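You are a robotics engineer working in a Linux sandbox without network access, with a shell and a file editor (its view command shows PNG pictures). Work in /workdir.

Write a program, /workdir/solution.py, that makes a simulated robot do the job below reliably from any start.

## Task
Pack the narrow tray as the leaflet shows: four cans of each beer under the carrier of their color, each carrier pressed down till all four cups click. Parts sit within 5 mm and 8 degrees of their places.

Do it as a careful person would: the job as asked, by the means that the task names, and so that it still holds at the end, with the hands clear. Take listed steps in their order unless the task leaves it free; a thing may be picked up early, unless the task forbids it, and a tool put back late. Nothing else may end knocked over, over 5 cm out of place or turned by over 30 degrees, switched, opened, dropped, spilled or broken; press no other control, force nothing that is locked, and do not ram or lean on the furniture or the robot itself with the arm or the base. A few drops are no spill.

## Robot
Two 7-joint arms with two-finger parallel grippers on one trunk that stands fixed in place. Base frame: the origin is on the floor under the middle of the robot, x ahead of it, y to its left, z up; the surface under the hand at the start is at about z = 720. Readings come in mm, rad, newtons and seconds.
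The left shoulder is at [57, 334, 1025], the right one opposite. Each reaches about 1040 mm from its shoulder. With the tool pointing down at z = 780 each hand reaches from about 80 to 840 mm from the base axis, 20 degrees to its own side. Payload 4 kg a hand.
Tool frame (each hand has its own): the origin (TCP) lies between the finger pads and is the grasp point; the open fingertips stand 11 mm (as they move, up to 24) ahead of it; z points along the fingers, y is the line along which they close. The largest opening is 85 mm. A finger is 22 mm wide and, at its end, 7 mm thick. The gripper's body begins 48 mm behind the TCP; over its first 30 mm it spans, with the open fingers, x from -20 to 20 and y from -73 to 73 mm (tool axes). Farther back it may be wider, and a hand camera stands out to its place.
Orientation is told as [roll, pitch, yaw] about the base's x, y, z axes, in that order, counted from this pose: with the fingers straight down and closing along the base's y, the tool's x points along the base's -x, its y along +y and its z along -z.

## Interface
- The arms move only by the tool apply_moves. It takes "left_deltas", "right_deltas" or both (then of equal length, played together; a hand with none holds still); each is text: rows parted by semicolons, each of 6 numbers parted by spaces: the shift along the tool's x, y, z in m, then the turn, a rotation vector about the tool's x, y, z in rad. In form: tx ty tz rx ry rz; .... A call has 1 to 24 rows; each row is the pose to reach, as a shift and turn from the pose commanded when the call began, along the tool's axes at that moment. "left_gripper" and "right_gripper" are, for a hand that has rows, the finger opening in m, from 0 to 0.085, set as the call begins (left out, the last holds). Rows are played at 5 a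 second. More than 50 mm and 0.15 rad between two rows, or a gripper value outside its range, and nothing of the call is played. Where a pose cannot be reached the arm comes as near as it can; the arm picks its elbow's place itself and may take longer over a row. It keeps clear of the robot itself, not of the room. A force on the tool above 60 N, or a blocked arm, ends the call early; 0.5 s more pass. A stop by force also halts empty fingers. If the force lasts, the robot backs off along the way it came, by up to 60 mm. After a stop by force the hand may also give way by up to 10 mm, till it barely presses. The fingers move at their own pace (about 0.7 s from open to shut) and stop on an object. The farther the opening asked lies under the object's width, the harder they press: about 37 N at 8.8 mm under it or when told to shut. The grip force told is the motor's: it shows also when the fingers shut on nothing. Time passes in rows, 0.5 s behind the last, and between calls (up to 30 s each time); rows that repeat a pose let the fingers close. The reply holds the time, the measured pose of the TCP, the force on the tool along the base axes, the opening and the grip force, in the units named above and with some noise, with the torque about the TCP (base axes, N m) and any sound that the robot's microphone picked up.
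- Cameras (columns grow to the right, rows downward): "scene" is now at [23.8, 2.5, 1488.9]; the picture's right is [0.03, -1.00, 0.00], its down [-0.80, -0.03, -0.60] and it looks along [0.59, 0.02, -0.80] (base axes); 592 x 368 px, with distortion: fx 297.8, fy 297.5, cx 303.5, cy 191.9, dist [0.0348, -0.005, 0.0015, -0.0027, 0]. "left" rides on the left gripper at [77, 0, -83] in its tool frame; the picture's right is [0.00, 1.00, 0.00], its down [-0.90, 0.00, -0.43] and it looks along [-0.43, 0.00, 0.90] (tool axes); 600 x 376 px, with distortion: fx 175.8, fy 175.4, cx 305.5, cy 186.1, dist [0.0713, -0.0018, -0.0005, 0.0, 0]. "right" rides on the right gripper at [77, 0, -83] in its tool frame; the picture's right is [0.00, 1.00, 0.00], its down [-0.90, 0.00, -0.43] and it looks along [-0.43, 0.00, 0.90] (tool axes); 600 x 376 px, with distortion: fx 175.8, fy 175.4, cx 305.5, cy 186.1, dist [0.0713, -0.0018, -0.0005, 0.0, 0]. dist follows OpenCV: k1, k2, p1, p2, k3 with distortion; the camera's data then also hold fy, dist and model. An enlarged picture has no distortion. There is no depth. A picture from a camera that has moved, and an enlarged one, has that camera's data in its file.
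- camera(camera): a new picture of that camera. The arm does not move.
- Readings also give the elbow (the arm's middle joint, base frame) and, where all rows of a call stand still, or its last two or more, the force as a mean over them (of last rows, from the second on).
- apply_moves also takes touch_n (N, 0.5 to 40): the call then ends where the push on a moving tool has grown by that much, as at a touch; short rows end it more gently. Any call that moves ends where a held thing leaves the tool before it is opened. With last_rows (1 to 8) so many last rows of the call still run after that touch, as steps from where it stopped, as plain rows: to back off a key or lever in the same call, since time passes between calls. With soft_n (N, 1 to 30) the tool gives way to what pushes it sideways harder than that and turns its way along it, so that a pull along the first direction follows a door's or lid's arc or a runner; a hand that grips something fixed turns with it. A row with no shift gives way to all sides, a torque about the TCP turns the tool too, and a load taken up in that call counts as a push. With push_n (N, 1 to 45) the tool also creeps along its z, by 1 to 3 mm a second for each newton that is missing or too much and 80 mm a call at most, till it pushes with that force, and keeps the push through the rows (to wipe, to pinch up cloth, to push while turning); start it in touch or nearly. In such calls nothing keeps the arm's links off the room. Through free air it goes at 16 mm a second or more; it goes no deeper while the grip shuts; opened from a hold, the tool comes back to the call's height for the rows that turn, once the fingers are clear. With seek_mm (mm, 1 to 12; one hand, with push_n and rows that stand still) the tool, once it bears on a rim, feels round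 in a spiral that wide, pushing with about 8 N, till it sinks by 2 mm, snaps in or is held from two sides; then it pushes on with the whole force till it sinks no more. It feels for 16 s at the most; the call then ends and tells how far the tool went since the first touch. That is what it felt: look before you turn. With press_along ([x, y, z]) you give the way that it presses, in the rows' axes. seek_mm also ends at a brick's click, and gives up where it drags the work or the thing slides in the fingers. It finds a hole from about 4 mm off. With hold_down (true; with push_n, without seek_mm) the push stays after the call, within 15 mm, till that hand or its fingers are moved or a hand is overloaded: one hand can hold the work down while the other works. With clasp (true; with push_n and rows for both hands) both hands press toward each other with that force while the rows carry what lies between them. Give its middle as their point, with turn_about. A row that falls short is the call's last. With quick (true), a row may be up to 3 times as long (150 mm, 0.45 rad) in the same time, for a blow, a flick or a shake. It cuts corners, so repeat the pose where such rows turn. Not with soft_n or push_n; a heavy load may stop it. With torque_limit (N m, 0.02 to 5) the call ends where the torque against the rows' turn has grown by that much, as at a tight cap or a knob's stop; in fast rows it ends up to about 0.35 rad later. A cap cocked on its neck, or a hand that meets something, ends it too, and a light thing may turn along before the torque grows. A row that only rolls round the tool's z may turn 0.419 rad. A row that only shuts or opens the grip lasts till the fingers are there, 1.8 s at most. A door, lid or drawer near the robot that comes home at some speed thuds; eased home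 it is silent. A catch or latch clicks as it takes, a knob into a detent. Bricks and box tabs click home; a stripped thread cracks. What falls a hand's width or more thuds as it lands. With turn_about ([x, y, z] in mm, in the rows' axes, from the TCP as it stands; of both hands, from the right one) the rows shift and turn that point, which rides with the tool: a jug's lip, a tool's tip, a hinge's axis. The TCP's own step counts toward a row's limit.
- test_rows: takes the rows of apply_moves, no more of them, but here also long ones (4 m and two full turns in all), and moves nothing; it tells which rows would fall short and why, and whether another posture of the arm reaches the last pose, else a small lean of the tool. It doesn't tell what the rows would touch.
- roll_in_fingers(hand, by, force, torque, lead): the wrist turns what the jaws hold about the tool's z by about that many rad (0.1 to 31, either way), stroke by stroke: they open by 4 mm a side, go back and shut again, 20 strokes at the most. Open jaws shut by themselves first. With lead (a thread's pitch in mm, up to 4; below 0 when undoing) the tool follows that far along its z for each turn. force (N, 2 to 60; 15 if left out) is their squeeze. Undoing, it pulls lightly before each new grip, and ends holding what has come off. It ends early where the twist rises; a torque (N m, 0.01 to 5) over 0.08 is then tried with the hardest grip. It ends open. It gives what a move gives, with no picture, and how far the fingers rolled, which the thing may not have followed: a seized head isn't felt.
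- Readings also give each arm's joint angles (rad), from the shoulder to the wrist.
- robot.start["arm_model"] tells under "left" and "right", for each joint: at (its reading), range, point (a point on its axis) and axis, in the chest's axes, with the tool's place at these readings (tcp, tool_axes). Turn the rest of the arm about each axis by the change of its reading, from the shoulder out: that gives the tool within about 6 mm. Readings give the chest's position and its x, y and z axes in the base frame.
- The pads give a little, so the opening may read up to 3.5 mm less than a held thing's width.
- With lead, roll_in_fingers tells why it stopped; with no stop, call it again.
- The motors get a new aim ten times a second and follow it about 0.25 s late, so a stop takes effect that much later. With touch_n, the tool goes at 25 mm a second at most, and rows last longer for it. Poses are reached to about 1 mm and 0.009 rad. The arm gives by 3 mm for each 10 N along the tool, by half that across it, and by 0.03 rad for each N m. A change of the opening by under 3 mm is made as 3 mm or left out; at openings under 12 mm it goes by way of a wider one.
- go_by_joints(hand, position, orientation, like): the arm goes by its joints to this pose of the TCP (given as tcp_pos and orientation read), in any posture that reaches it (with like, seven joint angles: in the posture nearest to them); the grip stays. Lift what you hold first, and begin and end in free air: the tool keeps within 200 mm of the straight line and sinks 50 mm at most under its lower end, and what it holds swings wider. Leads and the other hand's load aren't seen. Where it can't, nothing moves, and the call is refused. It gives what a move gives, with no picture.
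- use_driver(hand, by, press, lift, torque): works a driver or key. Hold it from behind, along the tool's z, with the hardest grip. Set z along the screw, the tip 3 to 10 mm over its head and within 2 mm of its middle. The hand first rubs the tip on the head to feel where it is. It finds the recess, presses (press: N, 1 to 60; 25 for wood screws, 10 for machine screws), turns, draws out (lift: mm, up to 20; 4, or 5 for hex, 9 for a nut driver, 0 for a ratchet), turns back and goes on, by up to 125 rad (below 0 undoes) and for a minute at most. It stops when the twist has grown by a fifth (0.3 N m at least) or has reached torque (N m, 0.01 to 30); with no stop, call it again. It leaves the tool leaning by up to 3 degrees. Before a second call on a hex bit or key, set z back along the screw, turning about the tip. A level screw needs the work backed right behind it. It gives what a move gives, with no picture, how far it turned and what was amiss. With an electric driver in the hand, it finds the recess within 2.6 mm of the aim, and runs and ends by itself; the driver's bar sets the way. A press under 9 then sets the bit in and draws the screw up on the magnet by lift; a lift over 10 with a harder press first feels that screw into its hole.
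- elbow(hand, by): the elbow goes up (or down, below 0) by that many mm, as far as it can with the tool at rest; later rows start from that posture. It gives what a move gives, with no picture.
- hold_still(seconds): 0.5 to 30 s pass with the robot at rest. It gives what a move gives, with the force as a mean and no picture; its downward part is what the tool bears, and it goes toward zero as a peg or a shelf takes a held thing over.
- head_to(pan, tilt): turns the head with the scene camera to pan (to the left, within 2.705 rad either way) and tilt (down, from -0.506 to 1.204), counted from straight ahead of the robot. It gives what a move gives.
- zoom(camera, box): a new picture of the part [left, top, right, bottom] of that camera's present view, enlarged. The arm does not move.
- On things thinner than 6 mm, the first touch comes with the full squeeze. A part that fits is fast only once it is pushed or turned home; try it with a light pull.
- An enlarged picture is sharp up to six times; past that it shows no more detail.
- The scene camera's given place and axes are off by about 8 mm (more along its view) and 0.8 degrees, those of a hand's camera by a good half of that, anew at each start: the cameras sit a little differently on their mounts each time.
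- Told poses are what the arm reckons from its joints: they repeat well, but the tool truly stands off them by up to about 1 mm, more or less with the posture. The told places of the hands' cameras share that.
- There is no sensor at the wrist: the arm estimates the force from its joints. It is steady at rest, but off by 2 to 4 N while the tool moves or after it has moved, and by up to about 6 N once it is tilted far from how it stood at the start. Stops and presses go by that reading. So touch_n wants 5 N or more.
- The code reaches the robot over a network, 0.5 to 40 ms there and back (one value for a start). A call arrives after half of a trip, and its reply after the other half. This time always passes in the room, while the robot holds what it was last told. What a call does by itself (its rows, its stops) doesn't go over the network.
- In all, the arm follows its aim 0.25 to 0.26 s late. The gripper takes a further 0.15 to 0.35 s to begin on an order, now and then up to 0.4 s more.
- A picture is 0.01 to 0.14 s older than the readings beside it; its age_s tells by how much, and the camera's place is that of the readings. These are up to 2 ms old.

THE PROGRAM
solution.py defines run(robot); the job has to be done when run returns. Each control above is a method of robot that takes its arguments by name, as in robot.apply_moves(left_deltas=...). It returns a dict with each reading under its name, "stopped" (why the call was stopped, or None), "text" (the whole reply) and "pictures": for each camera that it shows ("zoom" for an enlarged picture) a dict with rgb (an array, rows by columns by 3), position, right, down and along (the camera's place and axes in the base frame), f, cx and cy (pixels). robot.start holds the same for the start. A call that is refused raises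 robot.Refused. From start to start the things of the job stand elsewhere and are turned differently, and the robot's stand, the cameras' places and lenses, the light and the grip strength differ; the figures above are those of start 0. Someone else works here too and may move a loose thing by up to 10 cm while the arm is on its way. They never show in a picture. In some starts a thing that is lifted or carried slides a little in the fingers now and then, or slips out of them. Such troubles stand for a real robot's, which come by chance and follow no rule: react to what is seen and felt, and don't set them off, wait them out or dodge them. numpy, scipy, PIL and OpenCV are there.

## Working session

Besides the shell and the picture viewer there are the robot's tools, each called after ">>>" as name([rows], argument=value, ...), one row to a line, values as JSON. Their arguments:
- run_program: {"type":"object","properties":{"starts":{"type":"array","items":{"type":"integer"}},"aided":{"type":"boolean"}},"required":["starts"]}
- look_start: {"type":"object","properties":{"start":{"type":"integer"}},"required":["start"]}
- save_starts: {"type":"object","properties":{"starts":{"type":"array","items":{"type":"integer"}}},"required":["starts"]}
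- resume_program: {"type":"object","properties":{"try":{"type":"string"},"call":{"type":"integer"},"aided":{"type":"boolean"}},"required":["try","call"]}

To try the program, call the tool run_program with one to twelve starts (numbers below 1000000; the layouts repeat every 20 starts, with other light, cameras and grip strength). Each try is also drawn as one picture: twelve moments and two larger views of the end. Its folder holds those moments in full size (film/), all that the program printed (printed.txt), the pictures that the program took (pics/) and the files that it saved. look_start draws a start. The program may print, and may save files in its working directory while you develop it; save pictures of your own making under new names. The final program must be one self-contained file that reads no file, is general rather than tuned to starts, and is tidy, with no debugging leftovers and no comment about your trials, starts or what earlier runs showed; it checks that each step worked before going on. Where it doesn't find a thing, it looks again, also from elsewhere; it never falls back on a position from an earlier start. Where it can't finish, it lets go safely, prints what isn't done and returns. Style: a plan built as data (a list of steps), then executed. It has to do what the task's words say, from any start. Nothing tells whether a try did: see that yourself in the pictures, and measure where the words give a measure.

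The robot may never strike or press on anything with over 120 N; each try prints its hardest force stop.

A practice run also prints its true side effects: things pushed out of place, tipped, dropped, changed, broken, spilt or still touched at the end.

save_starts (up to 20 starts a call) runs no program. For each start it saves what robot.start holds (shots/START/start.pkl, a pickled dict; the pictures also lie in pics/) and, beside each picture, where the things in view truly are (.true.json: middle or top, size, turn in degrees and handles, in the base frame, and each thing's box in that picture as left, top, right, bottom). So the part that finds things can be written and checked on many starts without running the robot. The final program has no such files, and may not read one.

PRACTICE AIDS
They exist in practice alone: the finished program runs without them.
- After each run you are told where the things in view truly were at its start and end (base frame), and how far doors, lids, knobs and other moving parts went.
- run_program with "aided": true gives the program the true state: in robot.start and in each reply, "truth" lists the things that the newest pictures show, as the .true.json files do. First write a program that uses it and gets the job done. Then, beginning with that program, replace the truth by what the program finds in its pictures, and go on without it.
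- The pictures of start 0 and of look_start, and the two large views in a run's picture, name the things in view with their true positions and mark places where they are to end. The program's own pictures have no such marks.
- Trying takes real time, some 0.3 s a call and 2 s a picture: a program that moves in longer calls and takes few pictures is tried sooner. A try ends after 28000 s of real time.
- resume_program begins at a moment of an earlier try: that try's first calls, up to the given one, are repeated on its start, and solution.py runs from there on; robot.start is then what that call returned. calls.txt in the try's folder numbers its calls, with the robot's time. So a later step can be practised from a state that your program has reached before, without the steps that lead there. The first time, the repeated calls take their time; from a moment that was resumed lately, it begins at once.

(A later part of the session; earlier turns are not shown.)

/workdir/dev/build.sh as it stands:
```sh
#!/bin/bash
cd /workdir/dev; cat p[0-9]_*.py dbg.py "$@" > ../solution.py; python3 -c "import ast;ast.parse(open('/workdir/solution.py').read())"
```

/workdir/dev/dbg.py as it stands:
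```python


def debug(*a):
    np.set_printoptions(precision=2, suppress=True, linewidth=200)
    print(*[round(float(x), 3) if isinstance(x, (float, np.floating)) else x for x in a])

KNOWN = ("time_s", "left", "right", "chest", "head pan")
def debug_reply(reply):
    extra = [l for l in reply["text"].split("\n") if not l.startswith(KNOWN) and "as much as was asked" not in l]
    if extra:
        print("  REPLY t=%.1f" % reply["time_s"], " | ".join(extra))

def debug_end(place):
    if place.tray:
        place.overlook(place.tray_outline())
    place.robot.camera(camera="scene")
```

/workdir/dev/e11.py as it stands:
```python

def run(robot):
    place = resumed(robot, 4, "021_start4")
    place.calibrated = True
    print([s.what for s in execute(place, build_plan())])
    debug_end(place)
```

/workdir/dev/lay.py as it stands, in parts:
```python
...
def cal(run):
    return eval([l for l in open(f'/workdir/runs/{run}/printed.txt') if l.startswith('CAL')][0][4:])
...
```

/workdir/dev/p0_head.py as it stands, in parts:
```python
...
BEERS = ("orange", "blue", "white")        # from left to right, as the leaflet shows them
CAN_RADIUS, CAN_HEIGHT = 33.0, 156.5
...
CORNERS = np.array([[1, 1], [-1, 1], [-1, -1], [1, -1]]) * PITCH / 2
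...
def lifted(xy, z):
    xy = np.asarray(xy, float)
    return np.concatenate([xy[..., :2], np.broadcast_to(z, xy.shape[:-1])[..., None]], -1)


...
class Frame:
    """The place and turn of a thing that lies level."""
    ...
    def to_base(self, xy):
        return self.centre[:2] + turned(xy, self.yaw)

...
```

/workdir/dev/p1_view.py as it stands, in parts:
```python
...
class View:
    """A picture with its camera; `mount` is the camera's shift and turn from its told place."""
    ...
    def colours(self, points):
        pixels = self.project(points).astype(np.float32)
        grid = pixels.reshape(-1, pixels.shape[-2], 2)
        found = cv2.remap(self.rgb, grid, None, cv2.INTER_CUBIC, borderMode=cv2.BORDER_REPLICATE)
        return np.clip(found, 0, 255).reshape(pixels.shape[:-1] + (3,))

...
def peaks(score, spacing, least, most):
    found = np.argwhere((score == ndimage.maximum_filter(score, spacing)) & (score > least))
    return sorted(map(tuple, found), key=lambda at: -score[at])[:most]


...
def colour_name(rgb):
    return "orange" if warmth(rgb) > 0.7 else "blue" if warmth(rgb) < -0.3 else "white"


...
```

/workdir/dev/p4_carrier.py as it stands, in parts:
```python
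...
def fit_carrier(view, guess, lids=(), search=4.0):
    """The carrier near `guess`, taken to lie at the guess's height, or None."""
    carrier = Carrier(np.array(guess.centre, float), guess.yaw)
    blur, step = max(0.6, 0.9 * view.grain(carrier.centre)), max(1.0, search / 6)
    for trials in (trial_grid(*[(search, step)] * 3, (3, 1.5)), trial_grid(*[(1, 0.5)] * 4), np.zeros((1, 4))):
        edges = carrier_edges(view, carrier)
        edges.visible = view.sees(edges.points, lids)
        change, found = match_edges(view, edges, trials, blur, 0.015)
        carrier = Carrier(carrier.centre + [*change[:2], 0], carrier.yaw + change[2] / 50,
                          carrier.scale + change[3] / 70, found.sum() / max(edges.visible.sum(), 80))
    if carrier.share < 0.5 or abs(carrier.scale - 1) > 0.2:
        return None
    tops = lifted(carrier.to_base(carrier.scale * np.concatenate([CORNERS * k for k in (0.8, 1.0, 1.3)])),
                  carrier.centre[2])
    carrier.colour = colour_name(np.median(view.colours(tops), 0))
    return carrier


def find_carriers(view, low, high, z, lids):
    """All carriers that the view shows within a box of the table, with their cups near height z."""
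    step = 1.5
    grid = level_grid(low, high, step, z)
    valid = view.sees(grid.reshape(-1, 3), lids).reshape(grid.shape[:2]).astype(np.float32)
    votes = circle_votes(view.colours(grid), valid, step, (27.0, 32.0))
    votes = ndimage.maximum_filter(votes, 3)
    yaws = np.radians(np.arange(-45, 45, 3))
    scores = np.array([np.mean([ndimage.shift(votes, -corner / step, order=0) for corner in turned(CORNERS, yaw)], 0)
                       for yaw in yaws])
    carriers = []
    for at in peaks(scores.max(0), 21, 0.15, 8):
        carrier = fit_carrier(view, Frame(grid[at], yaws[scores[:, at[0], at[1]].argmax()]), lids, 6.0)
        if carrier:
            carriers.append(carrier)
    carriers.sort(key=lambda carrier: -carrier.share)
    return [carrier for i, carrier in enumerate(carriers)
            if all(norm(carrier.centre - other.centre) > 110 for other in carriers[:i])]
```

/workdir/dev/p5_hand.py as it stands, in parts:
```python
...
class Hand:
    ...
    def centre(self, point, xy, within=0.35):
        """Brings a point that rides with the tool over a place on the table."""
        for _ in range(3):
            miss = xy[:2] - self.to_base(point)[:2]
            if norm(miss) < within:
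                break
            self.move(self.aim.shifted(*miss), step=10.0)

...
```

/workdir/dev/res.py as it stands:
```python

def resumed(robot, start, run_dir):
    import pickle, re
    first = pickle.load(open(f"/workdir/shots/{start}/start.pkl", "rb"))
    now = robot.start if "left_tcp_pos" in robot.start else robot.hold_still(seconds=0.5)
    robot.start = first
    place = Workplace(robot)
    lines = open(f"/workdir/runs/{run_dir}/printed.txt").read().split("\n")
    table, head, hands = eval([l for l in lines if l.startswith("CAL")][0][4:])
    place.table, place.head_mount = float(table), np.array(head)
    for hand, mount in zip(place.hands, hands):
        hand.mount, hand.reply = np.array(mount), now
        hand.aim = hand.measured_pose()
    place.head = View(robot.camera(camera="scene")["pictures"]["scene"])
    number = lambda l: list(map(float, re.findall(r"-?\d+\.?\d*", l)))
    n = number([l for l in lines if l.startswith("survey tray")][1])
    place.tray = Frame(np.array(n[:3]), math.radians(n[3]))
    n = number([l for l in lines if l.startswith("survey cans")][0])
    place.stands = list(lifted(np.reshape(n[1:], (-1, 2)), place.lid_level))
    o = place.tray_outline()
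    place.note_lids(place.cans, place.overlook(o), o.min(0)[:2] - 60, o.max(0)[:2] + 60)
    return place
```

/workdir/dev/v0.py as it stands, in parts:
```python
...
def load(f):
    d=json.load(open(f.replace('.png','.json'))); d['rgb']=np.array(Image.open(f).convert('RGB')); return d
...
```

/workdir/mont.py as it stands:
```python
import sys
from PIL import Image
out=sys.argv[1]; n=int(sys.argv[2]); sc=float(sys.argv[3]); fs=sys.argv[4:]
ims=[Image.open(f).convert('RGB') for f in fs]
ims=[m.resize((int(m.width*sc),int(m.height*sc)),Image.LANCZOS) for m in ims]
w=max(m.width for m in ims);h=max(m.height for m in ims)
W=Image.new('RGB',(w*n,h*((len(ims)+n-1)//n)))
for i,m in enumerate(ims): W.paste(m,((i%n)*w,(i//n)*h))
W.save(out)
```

```bash
cd /workdir/dev; cat p7_routes.py p8_cans.py p8_lying.py
```

```text
# ---------------------------------------------------------------- routes

LOW_RISE, HIGH_RISE = TRAY_HEIGHT + 14, CAN_HEIGHT + 24
CELL, LEAST_GAP, EASY_GAP = 5.0, 8.0, 28.0


def can_gaps(points, lids):
    """The gap that a can at each of the points would have to the nearest standing can."""
    if not len(lids):
        return np.full(points.shape[:-1], 100.0)
    return norm(points[..., None, :2] - np.asarray(lids)[:, :2]).min(-1) - 2 * CAN_RADIUS


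def distances(path):
    return np.r_[0, np.cumsum(norm(np.diff(path, axis=0)))]


def along(path, lengths):
    return np.stack([np.interp(lengths, distances(path), axis) for axis in path.T], -1)


class Routes:
    """The ways from one place to all others for a can that is carried low, between the standing
    cans and mostly over level ground, so that it lands on its foot if it slips."""

    def __init__(self, place, start, others):
        self.start, self.others = start[:2], others
        low, high = place.bounds(start)
        self.low = self.start - np.ceil((self.start - low) / CELL) * CELL
        self.cells = level_grid(self.low, high + CELL, CELL, 0.0)[..., :2]
        gaps = can_gaps(self.cells, others)
        uneven = (np.abs(place.tray.outside(self.cells, TRAY_INSIDE + 2)) < CAN_RADIUS) \
            | (place.rack.outside(self.cells, RACK_SIZE) < CAN_RADIUS)
        tolls = 1 + 3 * uneven + 6 * place.near_leaflet(self.cells + (28, 0))
        tolls = tolls + 8 * np.clip(1 - gaps / EASY_GAP, 0, 1) ** 2 + 40 * np.clip(1 - gaps / LEAST_GAP, 0, 2)
        tolls[(gaps < -5) | place.near_leaflet(self.cells, start)] = np.inf
        index, links = np.arange(tolls.size).reshape(tolls.shape), []
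        for i, j in ((0, 1), (1, 0), (1, 1), (1, -1), (1, 2), (1, -2), (2, 1), (2, -1)):
            here = index[:len(index) - i, max(-j, 0):index.shape[1] - max(j, 0)].ravel()
            there = here + i * index.shape[1] + j
            links.append(np.c_[(tolls.flat[here] + tolls.flat[there]) / 2 * math.hypot(i, j) * CELL, here, there])
        links = np.concatenate(links)
        weights, here, there = links[np.isfinite(links[:, 0])].T
        graph = sparse.csr_matrix((weights, (here.astype(int), there.astype(int))), (tolls.size,) * 2)
        self.costs, self.sources = dijkstra(graph, False, self.index(start), True)

    def index(self, point):
        cell = np.rint((point[:2] - self.low) / CELL).astype(int)
        return np.ravel_multi_index(cell, self.cells.shape[:2], mode="clip")

    def cost(self, goal):
        return self.costs[self.index(goal)]

    def path(self, goal):
        """The way to a goal as points in the plane, or None if there is no room for one."""
        trail = [self.index(goal)]
        if not np.isfinite(self.costs[trail[0]]):
            return None
        while self.sources[trail[-1]] >= 0:
            trail.append(self.sources[trail[-1]])
        path = self.cells.reshape(-1, 2)[trail[::-1]]
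        lengths = np.arange(0, distances(path)[-1] + 1, 3.0)
        path = ndimage.gaussian_filter1d(along(path, lengths), 2, axis=0, mode="nearest")
        path = path[(norm(path - self.start) > 20) & (norm(path - goal[:2]) > 20)]
        if can_gaps(path, self.others).min(initial=100) < LEAST_GAP:
            return None
        return np.r_[[self.start], path, [goal[:2]]]

# ---------------------------------------------------------------- moving cans

WIDE_OPEN, JUST_OPEN, CAN_GRIP = 85.0, 73.0, 54.0
DETOUR_COST, HIGH_COST = 8.0, 30.0


@dataclass
class Transfer:
    """A way to take a can along `path`, raised by `rise`, to where its lid is at `target`."""
    cost: float
    hand: Hand
    can: Lid
    target: np.ndarray
    pick: Pose
    drop: Pose
    path: np.ndarray
    rise: float

    def poses(self, lengths, lid_on_tool):
        """The hand's poses after so many mm of the path; the wrist turns evenly on the way."""
        hand, poses = self.hand, []
        ends = self.pick.yaw - hand.heading(self.can.centre), self.drop.yaw - hand.heading(self.target)
        turns = np.interp(lengths, (0, distances(self.path)[-1] + 1e-6), ends)
        for lid, turn in zip(lifted(along(self.path, lengths), self.can.centre[2] + self.rise), turns):
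            pose = Pose(lid, hand.heading(lid) + turn, self.pick.tilt)
            poses.append(pose.shifted(*-pose.axes @ lid_on_tool))
        return poses

    def sketch(self):
        return self.poses(np.linspace(0, distances(self.path)[-1], 8), (self.can.centre - self.pick.place) @ self.pick.axes)


@dataclass
class HeldCan:
    """`lid` and the upward `axis` are in the tool's axes; `home` is the pose in which it was taken."""
    can: Lid
    lid: np.ndarray
    axis: np.ndarray
    home: Pose
    first_drop: float = 0.0
    slide: float = 0.0

    @property
    def foot(self):
        return self.lid - (CAN_HEIGHT + self.slide) * self.axis


def cheapest(plans):
    return sorted(plans, key=lambda plan: plan.cost)


def least_cost(plans):
    return plans[0].cost if plans else 2 * HIGH_COST


def charged(plans, cost):
    return [replace(plan, cost=plan.cost + cost) for plan in plans]


def best_pose(hand, lid, others, hold, opening, wanted_room, yaws):
    """The best way to have the fingers round the can under `lid`, as (cost, pose), or None. `hold`
    is the tool's tilt and how far the TCP lies below the lid and behind the can's axis."""
    tilt, depth, behind = hold
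    outline, options = gripper_outline(opening), []
    others = [other for other in others if norm(other - lid) < 200]
    for yaw in yaws:
        pose = Pose(lid - lifted(behind * unit(yaw), depth), yaw, tilt)
        slack = min(hand.slack(pose), hand.slack(pose.shifted(z=LOW_RISE)))
        gap = room(pose.place + outline @ pose.axes.T, others) if slack > 0 else 0
        if gap > 2:
            options.append((max(0, 25 - slack) / 10 + 6 * max(0, 1 - gap / wanted_room)
                            + 0.3 * abs(yaw - hand.heading(lid) - 0.2 * hand.side), pose))
    return min(options, key=lambda option: option[0], default=None)


def roomiest_spot(place, target, others):
    """The spot near a target where a can goes down clear of other cans and of the tray's walls."""
    if not place.in_tray(target):
        return target[:2]
    spots = target[:2] + trial_grid((5, 0.25), (5, 0.25))
    gaps = np.minimum(can_gaps(spots, others), -place.tray.outside(spots, TRAY_INSIDE - CAN_RADIUS))
    return spots[(np.minimum(gaps, 3.0) - 0.1 * norm(spots - target[:2])).argmax()]


def plan_transfers(place, can, target, others):
    """Each hand's best ways, one for each tilt, to take a can to the target past the other lids."""
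    if can_gaps(target, others) < -3.5:
        return []
    spot, routes = roomiest_spot(place, target, others), Routes(place, can.centre, others)
    path, rise, toll = routes.path(spot), LOW_RISE, routes.cost(spot) / 500
    if path is None:
        path, rise, toll = np.array([can.centre[:2], spot]), HIGH_RISE, HIGH_COST
    yaws, plans = place.tray.yaw + np.radians(np.arange(-180, 181, 7.5)), []
    pick_room, drop_room = (finger_room(place, lid, others) for lid in (can.centre, target))
    for hand in place.hands:
        for tilt in np.radians([0, 8, 14, 20, 25]):
            options = []
            for depth, aside in ((18, 0), (18, 3), (18, -3), (15, 0), (15, 3), (12, 0), (12, 3)):
                hold = tilt, depth, 7 * math.tan(tilt) + aside
                drop = best_pose(hand, target, others, hold, *drop_room, yaws)
                pick = drop and best_pose(hand, can.centre, others, hold, *pick_room, yaws)
                if pick:
                    cost = toll + pick[0] + drop[0] + 6 * tilt + (18 - depth) / 2 + abs(aside) / 3
                    options.append(Transfer(cost, hand, can, target, pick[1], drop[1], path, rise))
            plans += [plan for plan in cheapest(options)[:1] if min(map(hand.slack, plan.sketch())) > 0]
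    return cheapest(plans)


def finger_room(place, lid, others):
    """How wide the fingers are opened round a can, and the gap that they should keep from others."""
    return (JUST_OPEN, 4.0) if place.in_tray(lid) or can_gaps(lid, others) < 20 else (WIDE_OPEN, 10.0)


def spare_spots(place, others):
    """Places for a lid where a can may stand on the bare table with room all round."""
    low, high = place.bounds()
    spots = level_grid(low + 15, high - 15, 15.0, place.lid_level).reshape(-1, 3)
    return spots[(can_gaps(spots, others) > 30) & ~place.near_leaflet(spots)
                 & (place.tray.outside(spots, TRAY_INSIDE) > CAN_RADIUS + 25)
                 & (place.rack.outside(spots, RACK_SIZE) > CAN_RADIUS + 15)]


def spread(spots, costs, count, spacing=60.0):
    """The cheapest few spots that lie well apart."""
    chosen = []
    for spot in spots[np.argsort(costs)][:np.isfinite(costs).sum()]:
        if len(chosen) < count and all(norm(spot - other) > spacing for other in chosen):
            chosen.append(spot)
    return chosen


def plan_aside(place, can, keep_free):
    """Ways to stand a can on a spare spot close by that is well clear of some points."""
    others = place.lids(without=can)
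    spots, routes = spare_spots(place, others), Routes(place, can.centre, others)
    spots = spots[(can_gaps(spots, keep_free) > LEAST_GAP + 12) & (norm(spots - can.centre) > 15)]
    return cheapest(plan for spot in spread(spots, np.array([routes.cost(spot) for spot in spots]), 3)
                    for plan in plan_transfers(place, can, spot, others))


def plan_clearings(place, can, target, movable):
    """Ways to stand another can aside so that this one has a low way to the target."""
    plans = []
    for blocker in movable:
        others = [lid for lid in place.lids(without=can) if lid is not blocker.centre]
        near = blocker is not can and min(norm(blocker.centre - can.centre), norm(blocker.centre - target)) < 250
        onward = plan_transfers(place, can, target, others) if near else []
        if least_cost(onward) < HIGH_COST:
            way = along(onward[0].path, np.linspace(0, distances(onward[0].path)[-1], 60))
            plans += charged(plan_aside(place, blocker, way), onward[0].cost + DETOUR_COST)
    return plans


def plan_relays(place, can, target):
    """Ways to stand a can nearer to the target, for the other hand to take it on from there."""
    others, plans = place.lids(without=can), []
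    spots = spare_spots(place, others)
    for spot in spread(spots, norm(spots - target) + 0.5 * norm(spots - can.centre), 5):
        onward = plan_transfers(place, replace(can, centre=spot), target, others)
        if onward and norm(spot - can.centre) > 40:
            plans += charged(plan_transfers(place, can, spot, others), onward[0].cost + DETOUR_COST)
    return plans


def plan_column(place, cans, targets, movable):
    """Ways to put one of the cans at one of a column's targets; each is also charged with the best
    way that it leaves for the other can and target."""
    options = []
    for can in cans:
        for target in targets:
            later = 0
            if len(cans) > 1 and len(targets) > 1:
                second, last = cans[can is cans[0]], targets[target is targets[0]]
                others = [lid for lid in place.lids(without=can) if lid is not second.centre] + [target]
                later = least_cost(plan_transfers(place, second, last, others))
            options.append((can, target, later, plan_transfers(place, can, target, place.lids(without=can))))
    plans = [plan for _, _, later, ways in options for plan in charged(ways, later)]
    if min(least_cost(ways) for *_, ways in options) > 2 * DETOUR_COST:
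        for can, target, later, _ in options:
            plans += charged(plan_clearings(place, can, target, movable) + plan_relays(place, can, target), later)
    return cheapest(plans)


def first_in_reach(plans):
    for plan in plans:
        if plan.hand.reaches(plan.pick.shifted(z=75), plan.pick, *plan.sketch(), plan.drop):
            debug("plan", plan.hand.name, plan.can.colour, plan.can.centre[:2], plan.target[:2], "cost %.1f yaws %.0f %.0f tilt %.0f rise %.0f" % (plan.cost, math.degrees(plan.pick.yaw), math.degrees(plan.drop.yaw), math.degrees(plan.pick.tilt), plan.rise), plan.can.centre - plan.pick.place, "t", plan.hand.reply["time_s"])
            return plan
        debug("not in reach", plan.hand.name, np.degrees([plan.pick.yaw, plan.drop.yaw, plan.pick.tilt]))
    raise Setback("no way is found to move the can")


def seen_drop(hand):
    """How far the held can's lid is seen below where it was taken to be."""
    expected = hand.to_base(hand.load.lid)
    drop = lid_drop(hand.look(around([expected, expected - 12 * UP], 42)), expected)
    if drop is None:
        raise Setback("the can isn't seen in the fingers")
    return drop


def expect_known(place, seen):
    if any(min(norm(lid.centre - np.array(place.lids()))) > 10 for lid in seen):
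        debug("unexpected", [l.centre for l in seen])
        raise Setback("the cans don't stand as they did")


def pick_can(place, plan):
    """Closes the fingers on a can, having seen that it and its neighbours still stand as surveyed."""
    hand, known = plan.hand, plan.can.centre
    hand.move(plan.pick.shifted(z=75), opening=finger_room(place, known, place.lids(without=plan.can))[0])
    seen = find_lids(hand.look(around(known, 100)), known[:2] - 130, known[:2] + 130, known[2], 0.6)
    expect_known(place, [lid for lid in seen if lid.share > 0.8])
    lid = next((lid.centre for lid in seen if norm(lid.centre - known) < 8), None)
    if lid is None:
        raise Setback("the can isn't where it was")
    pose = plan.pick.shifted(*(lid - known))
    hand.move(pose.shifted(z=40))
    if hand.feel(pose, 8.0):
        raise Setback("the fingers met something on the way down to the can")
    hand.centre(pose.axes.T @ (lid - pose.place), lid, within=0.8)
    between_pads = np.array([1.0, 0.0, 1.0])
    hand.load = HeldCan(plan.can, hand.to_tool(lid) * between_pads, hand.measured()[1][2] * between_pads, hand.aim)
    if abs(hand.grip(CAN_GRIP) - 2 * CAN_RADIUS) > 4:
        raise Setback("the fingers didn't close on the can")
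    hand.load.first_drop = seen_drop(hand)
    debug(" picked", lid - known, hand.load.first_drop, hand.reading("grip_width"), hand.reading("grasp_force"))
    if abs(hand.load.first_drop) > 3:
        raise Setback("the can doesn't sit well in the fingers")


def carry_can(place, plan):
    """Lifts the held can and takes it along its path, the slower the less room there is."""
    hand, others = plan.hand, place.lids(without=plan.can)
    beside = around(lifted(plan.path, place.lid_level), 110).reshape(-1, 3)
    expect_known(place, find_lids(place.overlook(beside), beside.min(0)[:2], beside.max(0)[:2], place.lid_level))
    lengths, total = [0.0], distances(plan.path)[-1]
    while lengths[-1] < total:
        gap = can_gaps(along(plan.path, lengths[-1] + np.arange(0, 30, 5)), others).min()
        lengths.append(min(total, lengths[-1] + (25.0 if plan.rise == HIGH_RISE else np.clip(gap, 7, 25))))
    poses = plan.poses(lengths, hand.load.lid)
    poses = [pose.shifted(*-hand.bias * length / max(total, 1)) for pose, length in zip(poses, lengths)]
    top = hand.aim.shifted(z=plan.rise)
    hand.move(top, top, *poses[1:], step=26.0)
    hand.load.slide = seen_drop(hand) - hand.load.first_drop


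def lower_can(hand, z, force=8.0, step=10.0):
    """Lowers the held can's foot to a height; tells whether it touched something before."""
    return hand.feel(hand.aim.shifted(z=z - hand.to_base(hand.load.foot)[2]), force, step)


def descend(hand, spot, levels, floor):
    """Lowers the held can over a spot, level by level, until it hangs just above the floor."""
    for level in [*levels, floor + 4]:
        hand.centre(hand.load.foot, spot)
        if level < hand.to_base(hand.load.foot)[2] - 2 and lower_can(hand, level):
            height = hand.to_base(hand.load.foot)[2] - floor
            hand.load.slide = seen_drop(hand) - hand.load.first_drop
            debug(" touched at", height, "slide", hand.load.slide, hand.reading("contact_force"))
            if hand.to_base(hand.load.foot)[2] > floor + 3:
                raise Setback("the can met something on the way down")
            hand.move(hand.aim.shifted(z=4))
            return


def set_can_down(place, plan):
    """Stands the held can at its target, lets go and draws the fingers up."""
    hand, tray, others = plan.hand, place.tray, place.lids(without=plan.can)
    floor = plan.target[2] - CAN_HEIGHT
    if place.in_tray(plan.target):
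        seen, share = fit_tray(place.overlook(place.tray_outline()), tray, others + [hand.to_base(hand.load.lid)],
                               place.in_tray_axes(place.packed(without=plan.can)))
        debug(" over slot", seen.to_base(tray.to_own(plan.target)) - plan.target[:2], share, "slide", hand.load.slide)
        if share < 0.5 or norm(seen.to_base(tray.to_own(plan.target)) - plan.target[:2]) > 2.5:
            raise Setback("the tray doesn't lie as it did")
    descend(hand, plan.path[-1] - hand.bias, [place.lid_level + 2, tray.centre[2] + 6], floor)
    hand.centre(hand.load.foot, plan.target[:2] - hand.bias)
    touched = lower_can(hand, floor - 7, 6.0, 1.5)
    debug(" set", touched, hand.to_base(hand.load.foot) - plan.target + CAN_HEIGHT * UP, hand.bias, hand.reading("contact_force"))
    if not touched:
        raise Setback("the can didn't reach the floor")
    hand.load = None
    hand.grip(finger_room(place, plan.target, others)[0])
    hand.move(hand.aim.shifted(z=60), step=12.0)


def move_can(place, plans):
    """Carries out the first plan that is in reach, and learns from where the can then stands."""
    plan = first_in_reach(plans)
    pick_can(place, plan)
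    carry_can(place, plan)
    set_can_down(place, plan)
    plan.can.centre = plan.target
    place.survey()
    miss = min((lid[:2] - plan.target[:2] for lid in place.lids()), key=norm)
    if norm(miss) < 4 and place.in_tray(plan.target):
        plan.hand.bias = np.clip(plan.hand.bias + 0.5 * miss, -2, 2)


def put_can_aside(place, hand):
    """Stands the held can down where it was taken or, by a way over all others, on a spare spot."""
    load, yaws = hand.load, np.radians(np.arange(-180, 181, 7.5))
    if norm((hand.aim.place - load.home.place)[:2]) < 3:
        hand.feel(load.home.shifted(z=-3), 6.0)
        return
    others, offset = place.lids(without=load.can), load.home.axes @ load.lid
    hold = load.home.tilt, offset[2], offset[:2] @ unit(load.home.yaw)
    spots = spare_spots(place, others)
    for spot in spread(spots, norm(spots - load.home.place), 6):
        option = best_pose(hand, spot, others, hold, WIDE_OPEN, 10.0, yaws)
        way = option and [hand.aim.at(option[1].place[2] + HIGH_RISE), option[1].shifted(z=HIGH_RISE)]
        if option and hand.reaches(*way, option[1]):
            hand.move(*way, step=25.0)
            if hand.feel(option[1].shifted(z=-8), 6.0) and hand.aim.place[2] < option[1].place[2] + 20:
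                return
    raise Setback("there is no spot to stand the can on")


def column_is_packed(place, column):
    return all(place.seated(column, row) for row in (0, 1))


def pack_column(place, column):
    """Makes one move toward having two cans of the right beer in a column of the tray."""
    settled = [place.seated(earlier, row) for earlier in range(column + 1) for row in (0, 1)]
    movable = [can for can in place.cans if not any(can is other for other in settled)]
    targets = [place.slot(column, row) for row in (0, 1) if not place.seated(column, row)]
    cans = sorted((can for can in movable if can.colour == BEERS[column // 2]),
                  key=lambda can: (not place.in_tray(can.centre), -can.centre[1]))
    if not cans:
        raise Setback(f"no {BEERS[column // 2]} can is seen standing")
    move_can(place, plan_column(place, cans[:1 if place.in_tray(cans[0].centre) else len(targets)], targets, movable))

def stand_can_up(place):
    raise Setback("a can isn't seen standing")
```

```bash
cd /workdir/dev; cat p9_carriers.py p9_plan.py base.py lay.py t27.py
```

```text
# ---------------------------------------------------------------- putting the carriers on

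RING_OPEN, RING_GRIP = 54.0, 24.0
CARRIER_CLEARANCE = CUP_OVER_LID + RING_HEIGHT + SKIRT_DEPTH + 12


@dataclass
class HeldCarrier:
    """`centre` is in the tool's axes; `home` is the pose in which it was taken."""
    centre: np.ndarray
    home: Pose


def tip_pose(tip, opening, yaw, tilt):
    """The pose with the fingertips' middle over a point and their lowest edge level with it."""
    pose = Pose(tip + 11 * math.sin(tilt) * UP, yaw, tilt)
    return pose.shifted(*-pose.axes[:, 2] * fingertip(opening))


def easiest_way(place, poses_for, opening):
    """The hand, and the poses that `poses_for(yaw, tilt)` gives, that lie best in reach and clear of the cans."""
    outline, options = gripper_outline(opening), []
    for hand, yaw, tilt in itertools.product(place.hands, np.radians(np.arange(-150, 151, 15)), np.radians([0, 8, 15, 22])):
        poses = poses_for(yaw, tilt)
        slack = min(map(hand.slack, poses))
        gap = min(room(pose.place + outline @ pose.axes.T, place.lids()) for pose in poses[:2]) if slack > 0 else 0
        if gap > 2:
            options.append((max(0, 50 - slack) / 10 + 10 * tilt + 0.5 * abs(yaw) + max(0, 20 - gap) / 5, hand, poses))
    for _, hand, poses in sorted(options, key=lambda option: option[0])[:8]:
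        if hand.reaches(*poses):
            return hand, poses
    raise Setback("the carrier is out of reach")


def carrier_seat(place, group):
    """Where a carrier fits best on its four cans."""
    slots = [(2 * group + column, row) for column, row in np.ndindex(2, 2)]
    lids = np.array([place.seated(*slot).centre for slot in slots])
    due = np.array([place.slot(*slot) for slot in slots])
    turn = np.cross(due - due.mean(0), lids - lids.mean(0))[:, 2].sum() / (2 * PITCH ** 2)
    return Frame(lids.mean(0) + CUP_OVER_LID * UP, place.tray.yaw + turn)


def carrier_of(place, group):
    return next((carrier for carrier in place.carriers if carrier.colour == BEERS[group]), None)


def carrier_is_laid(place, group):
    carrier, seat = carrier_of(place, group), carrier_seat(place, group)
    return bool(carrier) and (place.snaps[group] > 0 or norm(carrier.centre - seat.centre) < 3.5
                              and abs(wrapped(carrier.yaw - seat.yaw, math.pi / 2)) < 0.06)


def sight_carrier(place, hand, known):
    """The carrier as the hand's camera sees it from close by, its height told by its size."""
    view, carrier = hand.look(around(known.centre, 85)), known
    for search in (7.0, 3.0):
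        carrier = fit_carrier(view, carrier, place.lids(), search)
        if not carrier:
            raise Setback("the carrier isn't where it was")
        carrier.centre = view.place + (carrier.centre - view.place) / carrier.scale
    debug(" sighted", carrier.centre - known.centre, carrier.yaw - known.yaw, carrier.share)
    return carrier


def lay_carrier(place, group):
    """Takes a carrier by its ring and lays it on its four cans."""
    known, seat = carrier_of(place, group), carrier_seat(place, group)
    if not known:
        raise Setback(f"the {BEERS[group]} carrier isn't seen")
    turn = wrapped(seat.yaw - known.yaw, math.pi / 2)
    rise = seat.centre[2] - CUP_OVER_LID + CARRIER_CLEARANCE - known.centre[2]

    def poses_for(yaw, tilt):
        pick, drop = (tip_pose(frame.centre + 1.5 * UP, 2 * RING_RADIUS, yaw + more, tilt)
                      for frame, more in ((known, 0), (seat, turn)))
        return [pick.shifted(z=80), pick, pick.shifted(z=rise), drop.at(pick.place[2] + rise), drop]

    hand, (hover, pick, top, over, drop) = easiest_way(place, poses_for, RING_OPEN)
    debug("lay", hand.name, BEERS[group], known.centre, seat.centre, np.degrees([pick.yaw, drop.yaw, pick.tilt]), "t", hand.reply["time_s"])
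    hand.move(hover.at(max(hover.place[2], place.lid_level + 90)), hover, opening=RING_OPEN)
    carrier = sight_carrier(place, hand, known)
    pick = pick.shifted(*(carrier.centre - known.centre))
    hand.move(pick.shifted(z=22))
    if hand.feel(pick, 6.0, 4.0) and hand.aim.place[2] > pick.place[2] + 4:
        raise Setback("the fingers met something on the way down to the ring")
    hand.load = HeldCarrier(hand.to_tool(carrier.centre) * [1, 0, 1], hand.aim)
    if abs(hand.grip(RING_GRIP) - 2 * RING_RADIUS) > 3:
        raise Setback("the fingers didn't close on the ring")
    over.yaw = hand.aim.yaw + turn - wrapped(carrier.yaw - known.yaw, math.pi / 2)
    hand.move(hand.aim.at(top.place[2]), hand.aim.at(top.place[2]), over)
    hand.move(over.at(drop.place[2] + 18))
    hand.centre(hand.load.centre, seat.centre[:2] - hand.bias)
    touched = hand.feel(hand.aim.at(drop.place[2] - 6), 6.0, 2.0)
    debug(" laid", touched, hand.to_base(hand.load.centre) - seat.centre, hand.bias)
    if not touched:
        raise Setback("the carrier didn't meet the cans")
    hand.load = None
    hand.grip(RING_OPEN)
    hand.move(hand.aim.shifted(z=40), step=15.0)
    place.survey()
    if not carrier_is_laid(place, group):
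        raise Setback(f"the {BEERS[group]} carrier doesn't lie square on its cans")


def put_carrier_back(hand):
    home = hand.load.home
    if norm(hand.aim.place - home.place) > 3:
        top = max(hand.aim.place[2], home.place[2]) + (30 if norm((hand.aim.place - home.place)[:2]) > 3 else 0)
        hand.move(hand.aim.at(top), home.at(top))
        hand.feel(home.shifted(z=-3), 6.0)


def carrier_is_pressed(place, group):
    return place.snaps[group] >= 4


def press_carrier(place, group):
    """Presses on each cup with the shut fingers, harder if need be, and counts the clicks."""
    cups = lifted(carrier_of(place, group).to_base(CORNERS), carrier_seat(place, group).centre[2])
    hand, poses = easiest_way(place, lambda yaw, tilt: [tip_pose(cup + 25 * UP, 0, yaw, tilt) for cup in cups], 0.0)
    debug("press", hand.name, BEERS[group], np.degrees([poses[0].yaw, poses[0].tilt]), "t", hand.reply["time_s"])
    hand.move(poses[0].shifted(z=50), opening=0.0)
    hand.snaps = place.snaps[group]
    try:
        for force, above in itertools.product((28.0, 40.0), poses):
            if force > 28 and hand.snaps >= 4:
                break
            cup = above.shifted(z=-25)
            hand.move(above, cup.shifted(z=14))
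            if not hand.feel(cup.shifted(z=-6), 6.0, 2.5) or hand.aim.place[2] > cup.place[2] + 4:
                debug("  cup height", hand.aim.place[2] - cup.place[2])
                raise Setback("a cup doesn't lie on its can")
            first = hand.reading("tcp_pos") - cup.place
            hand.feel(hand.aim.shifted(z=-38), force, 1.6)
            debug("  cup", force, first, hand.reading("tcp_pos") - cup.place, hand.snaps)
            hand.move(above)
    finally:
        place.snaps[group] = hand.snaps
    hand.move(hand.aim.shifted(z=40))
    place.survey()
    if not carrier_is_pressed(place, group):
        raise Setback(f"only {hand.snaps} cups of the {BEERS[group]} carrier have clicked")

# ---------------------------------------------------------------- the plan

MOST_TRIES, MOST_MOVES = 6, 90


@dataclass
class Step:
    what: str
    act: Callable
    done: Callable
    details: tuple = ()


def hands_are_free(place):
    return not any(hand.load for hand in place.hands)


def free_hands(place):
    """Puts down what a hand still holds after a setback, and opens the fingers."""
    for hand in place.hands:
        width = hand.reading("grip_width")
        if isinstance(hand.load, HeldCan):
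            if abs(width - 2 * CAN_RADIUS) < 4:
                put_can_aside(place, hand)
            hand.grip(JUST_OPEN)
        elif hand.load:
            if abs(width - 2 * RING_RADIUS) < 3:
                put_carrier_back(hand)
            hand.grip(RING_OPEN)
        hand.load = None


def build_plan():
    plan = [Step("put down what the hands hold", free_hands, hands_are_free),
            Step("learn how the cameras sit", Workplace.calibrate, lambda place: place.calibrated),
            Step("look the table over", Workplace.survey, lambda place: place.surveyed),
            Step("have all twelve cans standing", stand_can_up, lambda place: len(place.cans) >= 12)]
    plan += [Step(f"stand two {BEERS[column // 2]} cans in column {column + 1} of the tray",
                  pack_column, column_is_packed, (column,)) for column in range(6)]
    for group, colour in enumerate(BEERS):
        plan += [Step(f"lay the {colour} carrier on its cans", lay_carrier, carrier_is_laid, (group,)),
                 Step(f"press the {colour} carrier till its four cups click", press_carrier, carrier_is_pressed, (group,))]
    return plan


def execute(place, plan):
    """Keeps doing the first step that isn't done; gives the steps that are left if it has to give up."""
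    setbacks = [0] * len(plan)
    for move in range(MOST_MOVES + 1):
        index = next((i for i, step in enumerate(plan) if not step.done(place, *step.details)), len(plan))
        if index == len(plan) or setbacks[index] == MOST_TRIES or move == MOST_MOVES:
            return plan[index:]
        try:
            plan[index].act(place, *plan[index].details)
        except (Setback, place.robot.Refused) as trouble:
            print(f"Setback while trying to {plan[index].what}: {trouble}")
            setbacks[index] += 1
            place.surveyed = False


def run(robot):
    place = Workplace(robot)
    left_over = execute(place, build_plan())
    try:
        free_hands(place)
        for hand in place.hands:
            place.park(hand)
    except (Setback, robot.Refused) as trouble:
        print(f"The hands aren't clear: {trouble}")
    for step in left_over:
        print(f"Not done: {step.what}")
    if not left_over:
        print("The tray is packed and all twelve cups have clicked.")
    debug_end(place)
import glob,os
_d=os.path.dirname(os.path.abspath('base.py'))
for _f in sorted(glob.glob('/workdir/dev/p[0-9]_*.py')): exec(compile(open(_f).read(),_f,'exec'))
from v0 import load, tile
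import time,pickle,json
np.set_printoptions(precision=2,suppress=True,linewidth=200)
def top(v,low,high,step,z): return np.ascontiguousarray(v.colours(level_grid(low,high,step,z)).astype(np.uint8)[::-1,::-1])
def tri(views,pix):
    A=np.zeros((3,3));b=np.zeros(3)
    for v,p in zip(views,pix):
        q=cv2.undistortPoints(np.array([[p]],float),np.array([[v.focal[0],0,v.centre[0]],[0,v.focal[1],v.centre[1]],[0,0,1]]),v.dist).ravel()
        d=v.axes@np.r_[q,1]; d/=norm(d); M=np.eye(3)-np.outer(d,d); A+=M; b+=M@v.place
    return np.linalg.solve(A,b)
def debug(*a): print(*[round(float(x), 3) if isinstance(x, (float, np.floating)) else x for x in a])
class Fake:
    def __init__(s,i=0): s.start=pickle.load(open(f'/workdir/shots/{i}/start.pkl','rb'))
RUNS={0:'019_start20',1:'020_start1',2:'019_start22',3:'020_start3',4:'019_start24',5:'020_start5',6:'020_start6',7:'020_start7'}
def layout(i):
    t=open(f'/workdir/runs/{RUNS[i]}/printed.txt').read().split('\n')
    L=eval([l for l in t if l.startswith('LAYOUT')][0][7:]); C=eval([l for l in t if l.startswith('CAL')][0][4:])
    v=View(load(sorted(glob.glob(f'/workdir/runs/{RUNS[i]}/pics/*_scene.png'))[-1]),np.array(C[1]))
    return L,C,v
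def cal(run):
    return eval([l for l in open(f'/workdir/runs/{run}/printed.txt') if l.startswith('CAL')][0][4:])
def head_views(run):
    C=cal(run)
    for f in sorted(glob.glob(f'/workdir/runs/{run}/pics/*_zoom.png')):
        if json.load(open(f.replace('.png','.json')))['position'][2]>1400: yield f,View(load(f),np.array(C[1]))
exec(open('base.py').read()); exec(open('lay.py').read())
C=cal('021_start4'); cases=[]
for f,m,c in (('022_start4/pics/501_zoom.png',C[2][0],(404.5,-90,751.1)),('022_start4/pics/503_zoom.png',C[2][0],(404.5,-90,751.1)),('022_start4/pics/525_zoom.png',C[2][0],(581.5,45,885.2)),('022_start4/pics/526_zoom.png',C[1],(581.2,44.5,885.2))):
    v=View(load('/workdir/runs/'+f),np.array(m)); c=np.array(c)
    if v.place[2]<1400:
        v.gripper=(v.told_place+[77,0,-83],TOOL_DOWN,gripper_boxes(52))
    cases.append((v,Frame(c,0.0)))
for i in (0,1,2,5):
    L,CC,_=layout(i); f,v=list(head_views(RUNS[i]))[-1]
    for c in L['carriers']: cases.append((v,Frame(np.array(c[1]),0.0)))
def score(show=False):
    r=[fit_carrier(v,g,(),2.0) for v,g in cases]
    if show:
        for c,(v,g) in zip(r,cases): print(c and (c.colour,(c.centre-g.centre)[:2],round(c.yaw,3),round(c.scale,3),round(c.share,2)))
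    return np.mean([c.share-8*abs(c.scale-1) if c else 0.4 for c in r])
print(score(True))
for it in range(2):
  for name,d in (('CUP_RADIUS',0.3),('CUP_SHOULDER',0.5),('SKIRT_RADIUS',0.4),('SKIRT_DEPTH',0.8),('RING_BORE',0.3),('RING_HEIGHT',0.6)):
    v0=globals()[name]; res=[]
    for k in (-2,-1,0,1,2): globals()[name]=v0+k*d; res.append(score())
    globals()[name]=v0+(np.argmax(res)-2)*d; print(name,round(globals()[name],2),np.array(res)*100)
score(True)
```

View /workdir/runs/025_start4/film.png

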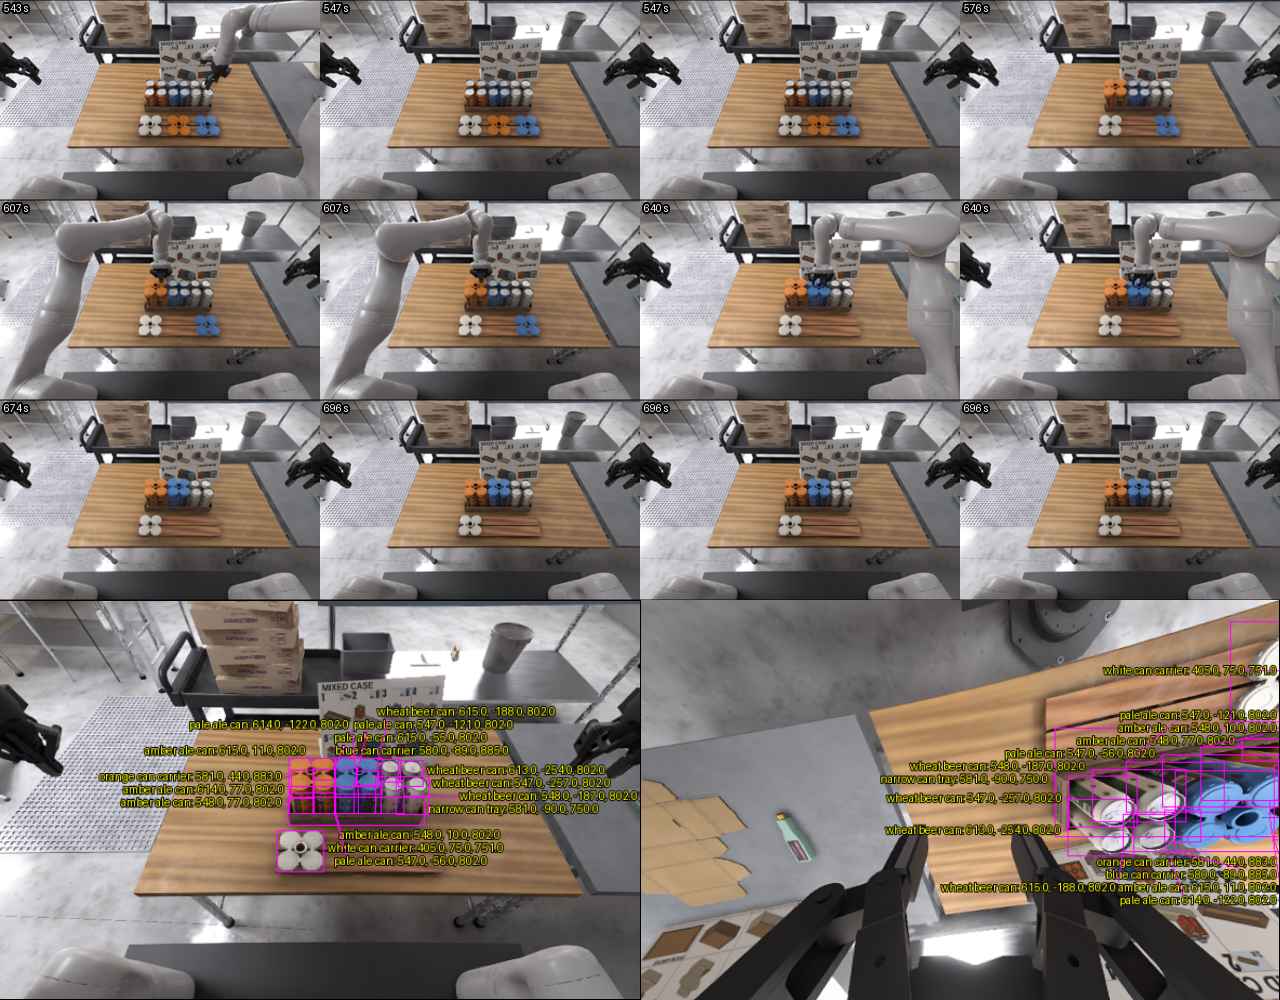

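```bash
cd /workdir/dev; cat > t28.py <<'E'
exec(open('base.py').read()); exec(open('lay.py').read())
C=cal('021_start4')
fs=[f for f in sorted(glob.glob('/workdir/runs/025_start4/pics/*_zoom.png')) if json.load(open(f.replace('.png','.json')))['position'][2]>1400]
print(len(fs), fs[:16])
E
python3 t28.py; grep -n "zoom" /workdir/runs/025_start4/calls.txt | sed -n 1,400p | tail -130 | head -40
```

```text
69 ['/workdir/runs/025_start4/pics/496_zoom.png', '/workdir/runs/025_start4/pics/497_zoom.png', '/workdir/runs/025_start4/pics/498_zoom.png', '/workdir/runs/025_start4/pics/515_zoom.png', '/workdir/runs/025_start4/pics/516_zoom.png', '/workdir/runs/025_start4/pics/517_zoom.png', '/workdir/runs/025_start4/pics/541_zoom.png', '/workdir/runs/025_start4/pics/542_zoom.png', '/workdir/runs/025_start4/pics/543_zoom.png', '/workdir/runs/025_start4/pics/563_zoom.png', '/workdir/runs/025_start4/pics/564_zoom.png', '/workdir/runs/025_start4/pics/565_zoom.png', '/workdir/runs/025_start4/pics/566_zoom.png', '/workdir/runs/025_start4/pics/567_zoom.png', '/workdir/runs/025_start4/pics/568_zoom.png', '/workdir/runs/025_start4/pics/569_zoom.png']
204:204 248.2 s zoom
205:205 248.3 s zoom
208:208 251.5 s zoom
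213:213 257.7 s zoom
214:214 257.7 s zoom
217:217 265.4 s zoom
218:218 265.5 s zoom
238:238 289.0 s zoom
239:239 289.2 s zoom
240:240 289.3 s zoom
243:243 294.9 s zoom
249:249 301.8 s zoom
250:250 301.9 s zoom
252:252 306.7 s zoom
253:253 306.8 s zoom
274:274 330.4 s zoom
275:275 330.8 s zoom
276:276 330.9 s zoom
279:279 333.0 s zoom
285:285 340.1 s zoom
286:286 340.2 s zoom
289:289 347.6 s zoom
290:290 347.6 s zoom
311:311 371.6 s zoom
312:312 372.0 s zoom
313:313 372.1 s zoom
316:316 380.4 s zoom
321:321 386.7 s zoom
322:322 386.8 s zoom
325:325 395.7 s zoom
326:326 395.8 s zoom
346:346 419.0 s zoom
347:347 419.4 s zoom
348:348 419.4 s zoom
351:351 423.1 s zoom
356:356 429.3 s zoom
357:357 429.4 s zoom
361:361 440.3 s zoom
362:362 440.3 s zoom
379:379 461.4 s zoom
```

```bash
cd /workdir/dev; cat > t28.py <<'E'
exec(open('base.py').read()); exec(open('lay.py').read())
C=cal('021_start4')
v=View(load('/workdir/runs/025_start4/pics/563_zoom.png'),np.array(C[1]))
mid=np.array([580.,-89.]); z=C[0]+CAN_HEIGHT+3+4.6
_f=fit_carrier
def fit_carrier(*a):
    r=_f(*a); print(a[1].centre,a[1].yaw,'->',r); return r
print(find_carriers(v,mid-(130,260),mid+(130,260),z,[]))
print(_f(v,Frame(np.array([580.,44,z]),0.0)))
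E
python3 t28.py; python3 /workdir/mont.py /tmp/m.png 2 1.0 /workdir/runs/025_start4/pics/56[3-5]_zoom.png
```

```text
[579.   -89.5  884.25] 0.0 -> Carrier(centre=array([579.84, -88.78, 884.25]), yaw=np.float64(-0.0009453283846365103), scale=np.float64(1.001921724305505), share=np.float64(0.8293650793650794), colour='blue')
[579.   -88.   884.25] 0.0 -> Carrier(centre=array([579.84, -88.78, 884.25]), yaw=np.float64(-0.000898578386280096), scale=np.float64(1.0019289636313515), share=np.float64(0.8293650793650794), colour='blue')
[580.5  -89.5  884.25] 0.0 -> Carrier(centre=array([579.84, -88.78, 884.25]), yaw=np.float64(-0.0009044477227133949), scale=np.float64(1.0019141774533409), share=np.float64(0.8293650793650794), colour='blue')
[580.5  -88.   884.25] 0.0 -> Carrier(centre=array([579.84, -88.78, 884.25]), yaw=np.float64(-0.0009292718752053876), scale=np.float64(1.0019198174613015), share=np.float64(0.8293650793650794), colour='blue')
[579.   -23.5  884.25] 0.0 -> Carrier(centre=array([580.03, -22.75, 884.25]), yaw=np.float64(0.006754949194759544), scale=np.float64(0.9969815735871276), share=np.float64(0.5555555555555556), colour='white')
[579.   -22.   884.25] 0.0 -> Carrier(centre=array([580.03, -22.76, 884.25]), yaw=np.float64(0.007078143523095977), scale=np.float64(0.9970171269615383), share=np.float64(0.5555555555555556), colour='white')
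[580.5  -23.5  884.25] 0.0 -> Carrier(centre=array([580.03, -22.76, 884.25]), yaw=np.float64(0.007049514868577941), scale=np.float64(0.9969924951575794), share=np.float64(0.5555555555555556), colour='white')
[580.5  -22.   884.25] 0.0 -> Carrier(centre=array([580.03, -22.77, 884.25]), yaw=np.float64(0.006860902655976828), scale=np.float64(0.9969703970525983), share=np.float64(0.5476190476190477), colour='white')
[Carrier(centre=array([579.84, -88.78, 884.25]), yaw=np.float64(-0.0009453283846365103), scale=np.float64(1.001921724305505), share=np.float64(0.8293650793650794), colour='blue')]
Carrier(centre=array([579.31,  43.29, 884.25]), yaw=np.float64(0.012480190950606478), scale=np.float64(0.9984361593263602), share=np.float64(0.8709677419354839), colour='orange')
```

View /tmp/m.png

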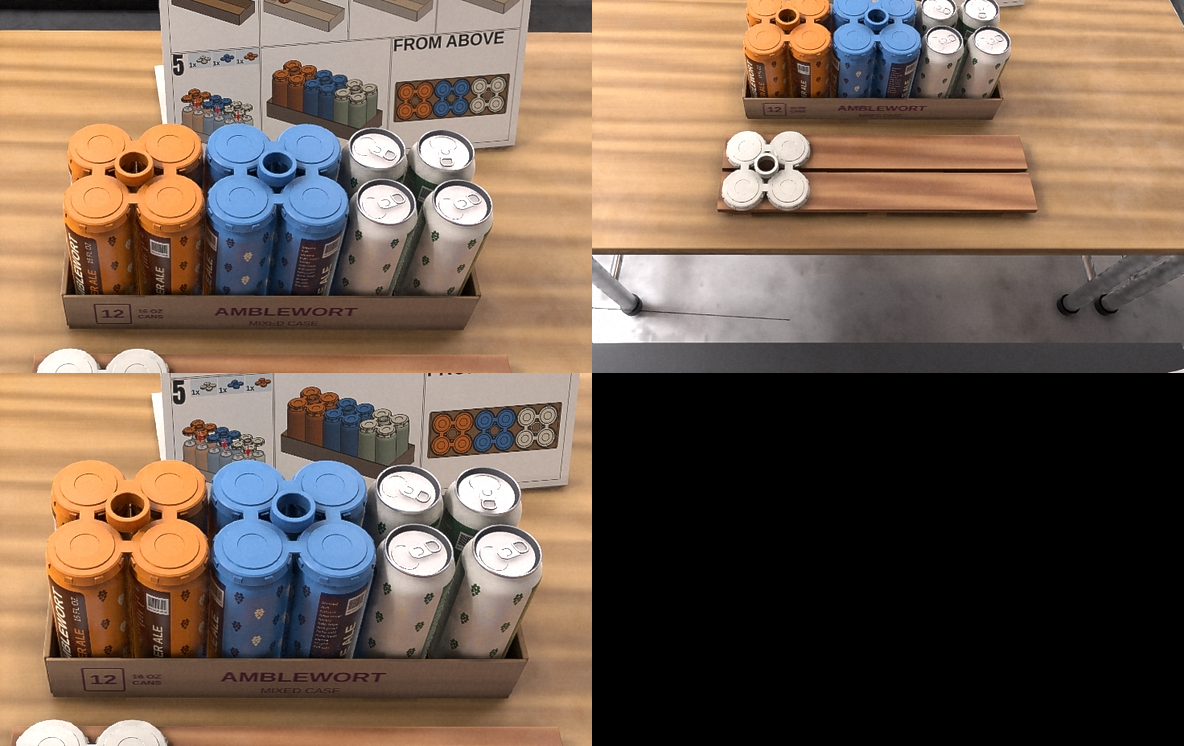

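```bash
cd /workdir/dev; python3 - <<'E'
import re
s=open('p4_carrier.py').read()
s=s.replace('''    if carrier.share < 0.5 or abs(carrier.scale - 1) > 0.2:
        return None
    tops = lifted(carrier.to_base(carrier.scale * np.concatenate([CORNERS * k for k in (0.8, 1.0, 1.3)])),
                  carrier.centre[2])
    carrier.colour = colour_name(np.median(view.colours(tops), 0))
    return carrier
''','''    if carrier.share < 0.6 or abs(carrier.scale - 1) > 0.2:
        return None
    tops = lifted(carrier.to_base(carrier.scale * CORNERS[:, None] * np.array([[0.8], [1.0], [1.3]])), carrier.centre[2])
    names = [colour_name(cup) for cup in np.median(view.colours(tops), 1)]
    carrier.colour = max(BEERS, key=names.count)
    return carrier if names.count(carrier.colour) > 2 else None
''')
s=s.replace("votes = ndimage.maximum_filter(votes, 3)","votes = ndimage.gaussian_filter(ndimage.maximum_filter(votes, 3), 1.0)")
s=s.replace("peaks(scores.max(0), 21, 0.15, 8)","peaks(scores.max(0), 21, 0.13, 10)")
open('p4_carrier.py','w').write(s)
E
python3 t28.py; ./build.sh res.py e11.py
```

```text
[579.   -88.   884.25] 0.0 -> Carrier(centre=array([579.84, -88.78, 884.25]), yaw=np.float64(-0.000898578386280096), scale=np.float64(1.0019289636313515), share=np.float64(0.8293650793650794), colour='blue')
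[579.   -22.   884.25] 0.0 -> None
[ 565.5  -217.    884.25] 0.0 -> None
[ 577.5  -155.5   884.25] -0.05235987755982989 -> None
[579.    44.   884.25] 0.0 -> Carrier(centre=array([579.31,  43.29, 884.25]), yaw=np.float64(0.012498754066124499), scale=np.float64(0.9984178647294193), share=np.float64(0.8709677419354839), colour='orange')
[ 637.5  -209.5   884.25] 0.20943951023931956 -> None
[513.   -22.   884.25] 0.0 -> None
[513.   -89.5  884.25] 0.05235987755982989 -> None
[ 508.5  -146.5   884.25] -0.20943951023931956 -> None
[ 508.5  -208.    884.25] -0.2617993877991494 -> None
[Carrier(centre=array([579.31,  43.29, 884.25]), yaw=np.float64(0.012498754066124499), scale=np.float64(0.9984178647294193), share=np.float64(0.8709677419354839), colour='orange'), Carrier(centre=array([579.84, -88.78, 884.25]), yaw=np.float64(-0.000898578386280096), scale=np.float64(1.0019289636313515), share=np.float64(0.8293650793650794), colour='blue')]
Carrier(centre=array([579.31,  43.29, 884.25]), yaw=np.float64(0.012480190950606478), scale=np.float64(0.9984361593263602), share=np.float64(0.8709677419354839), colour='orange')
```

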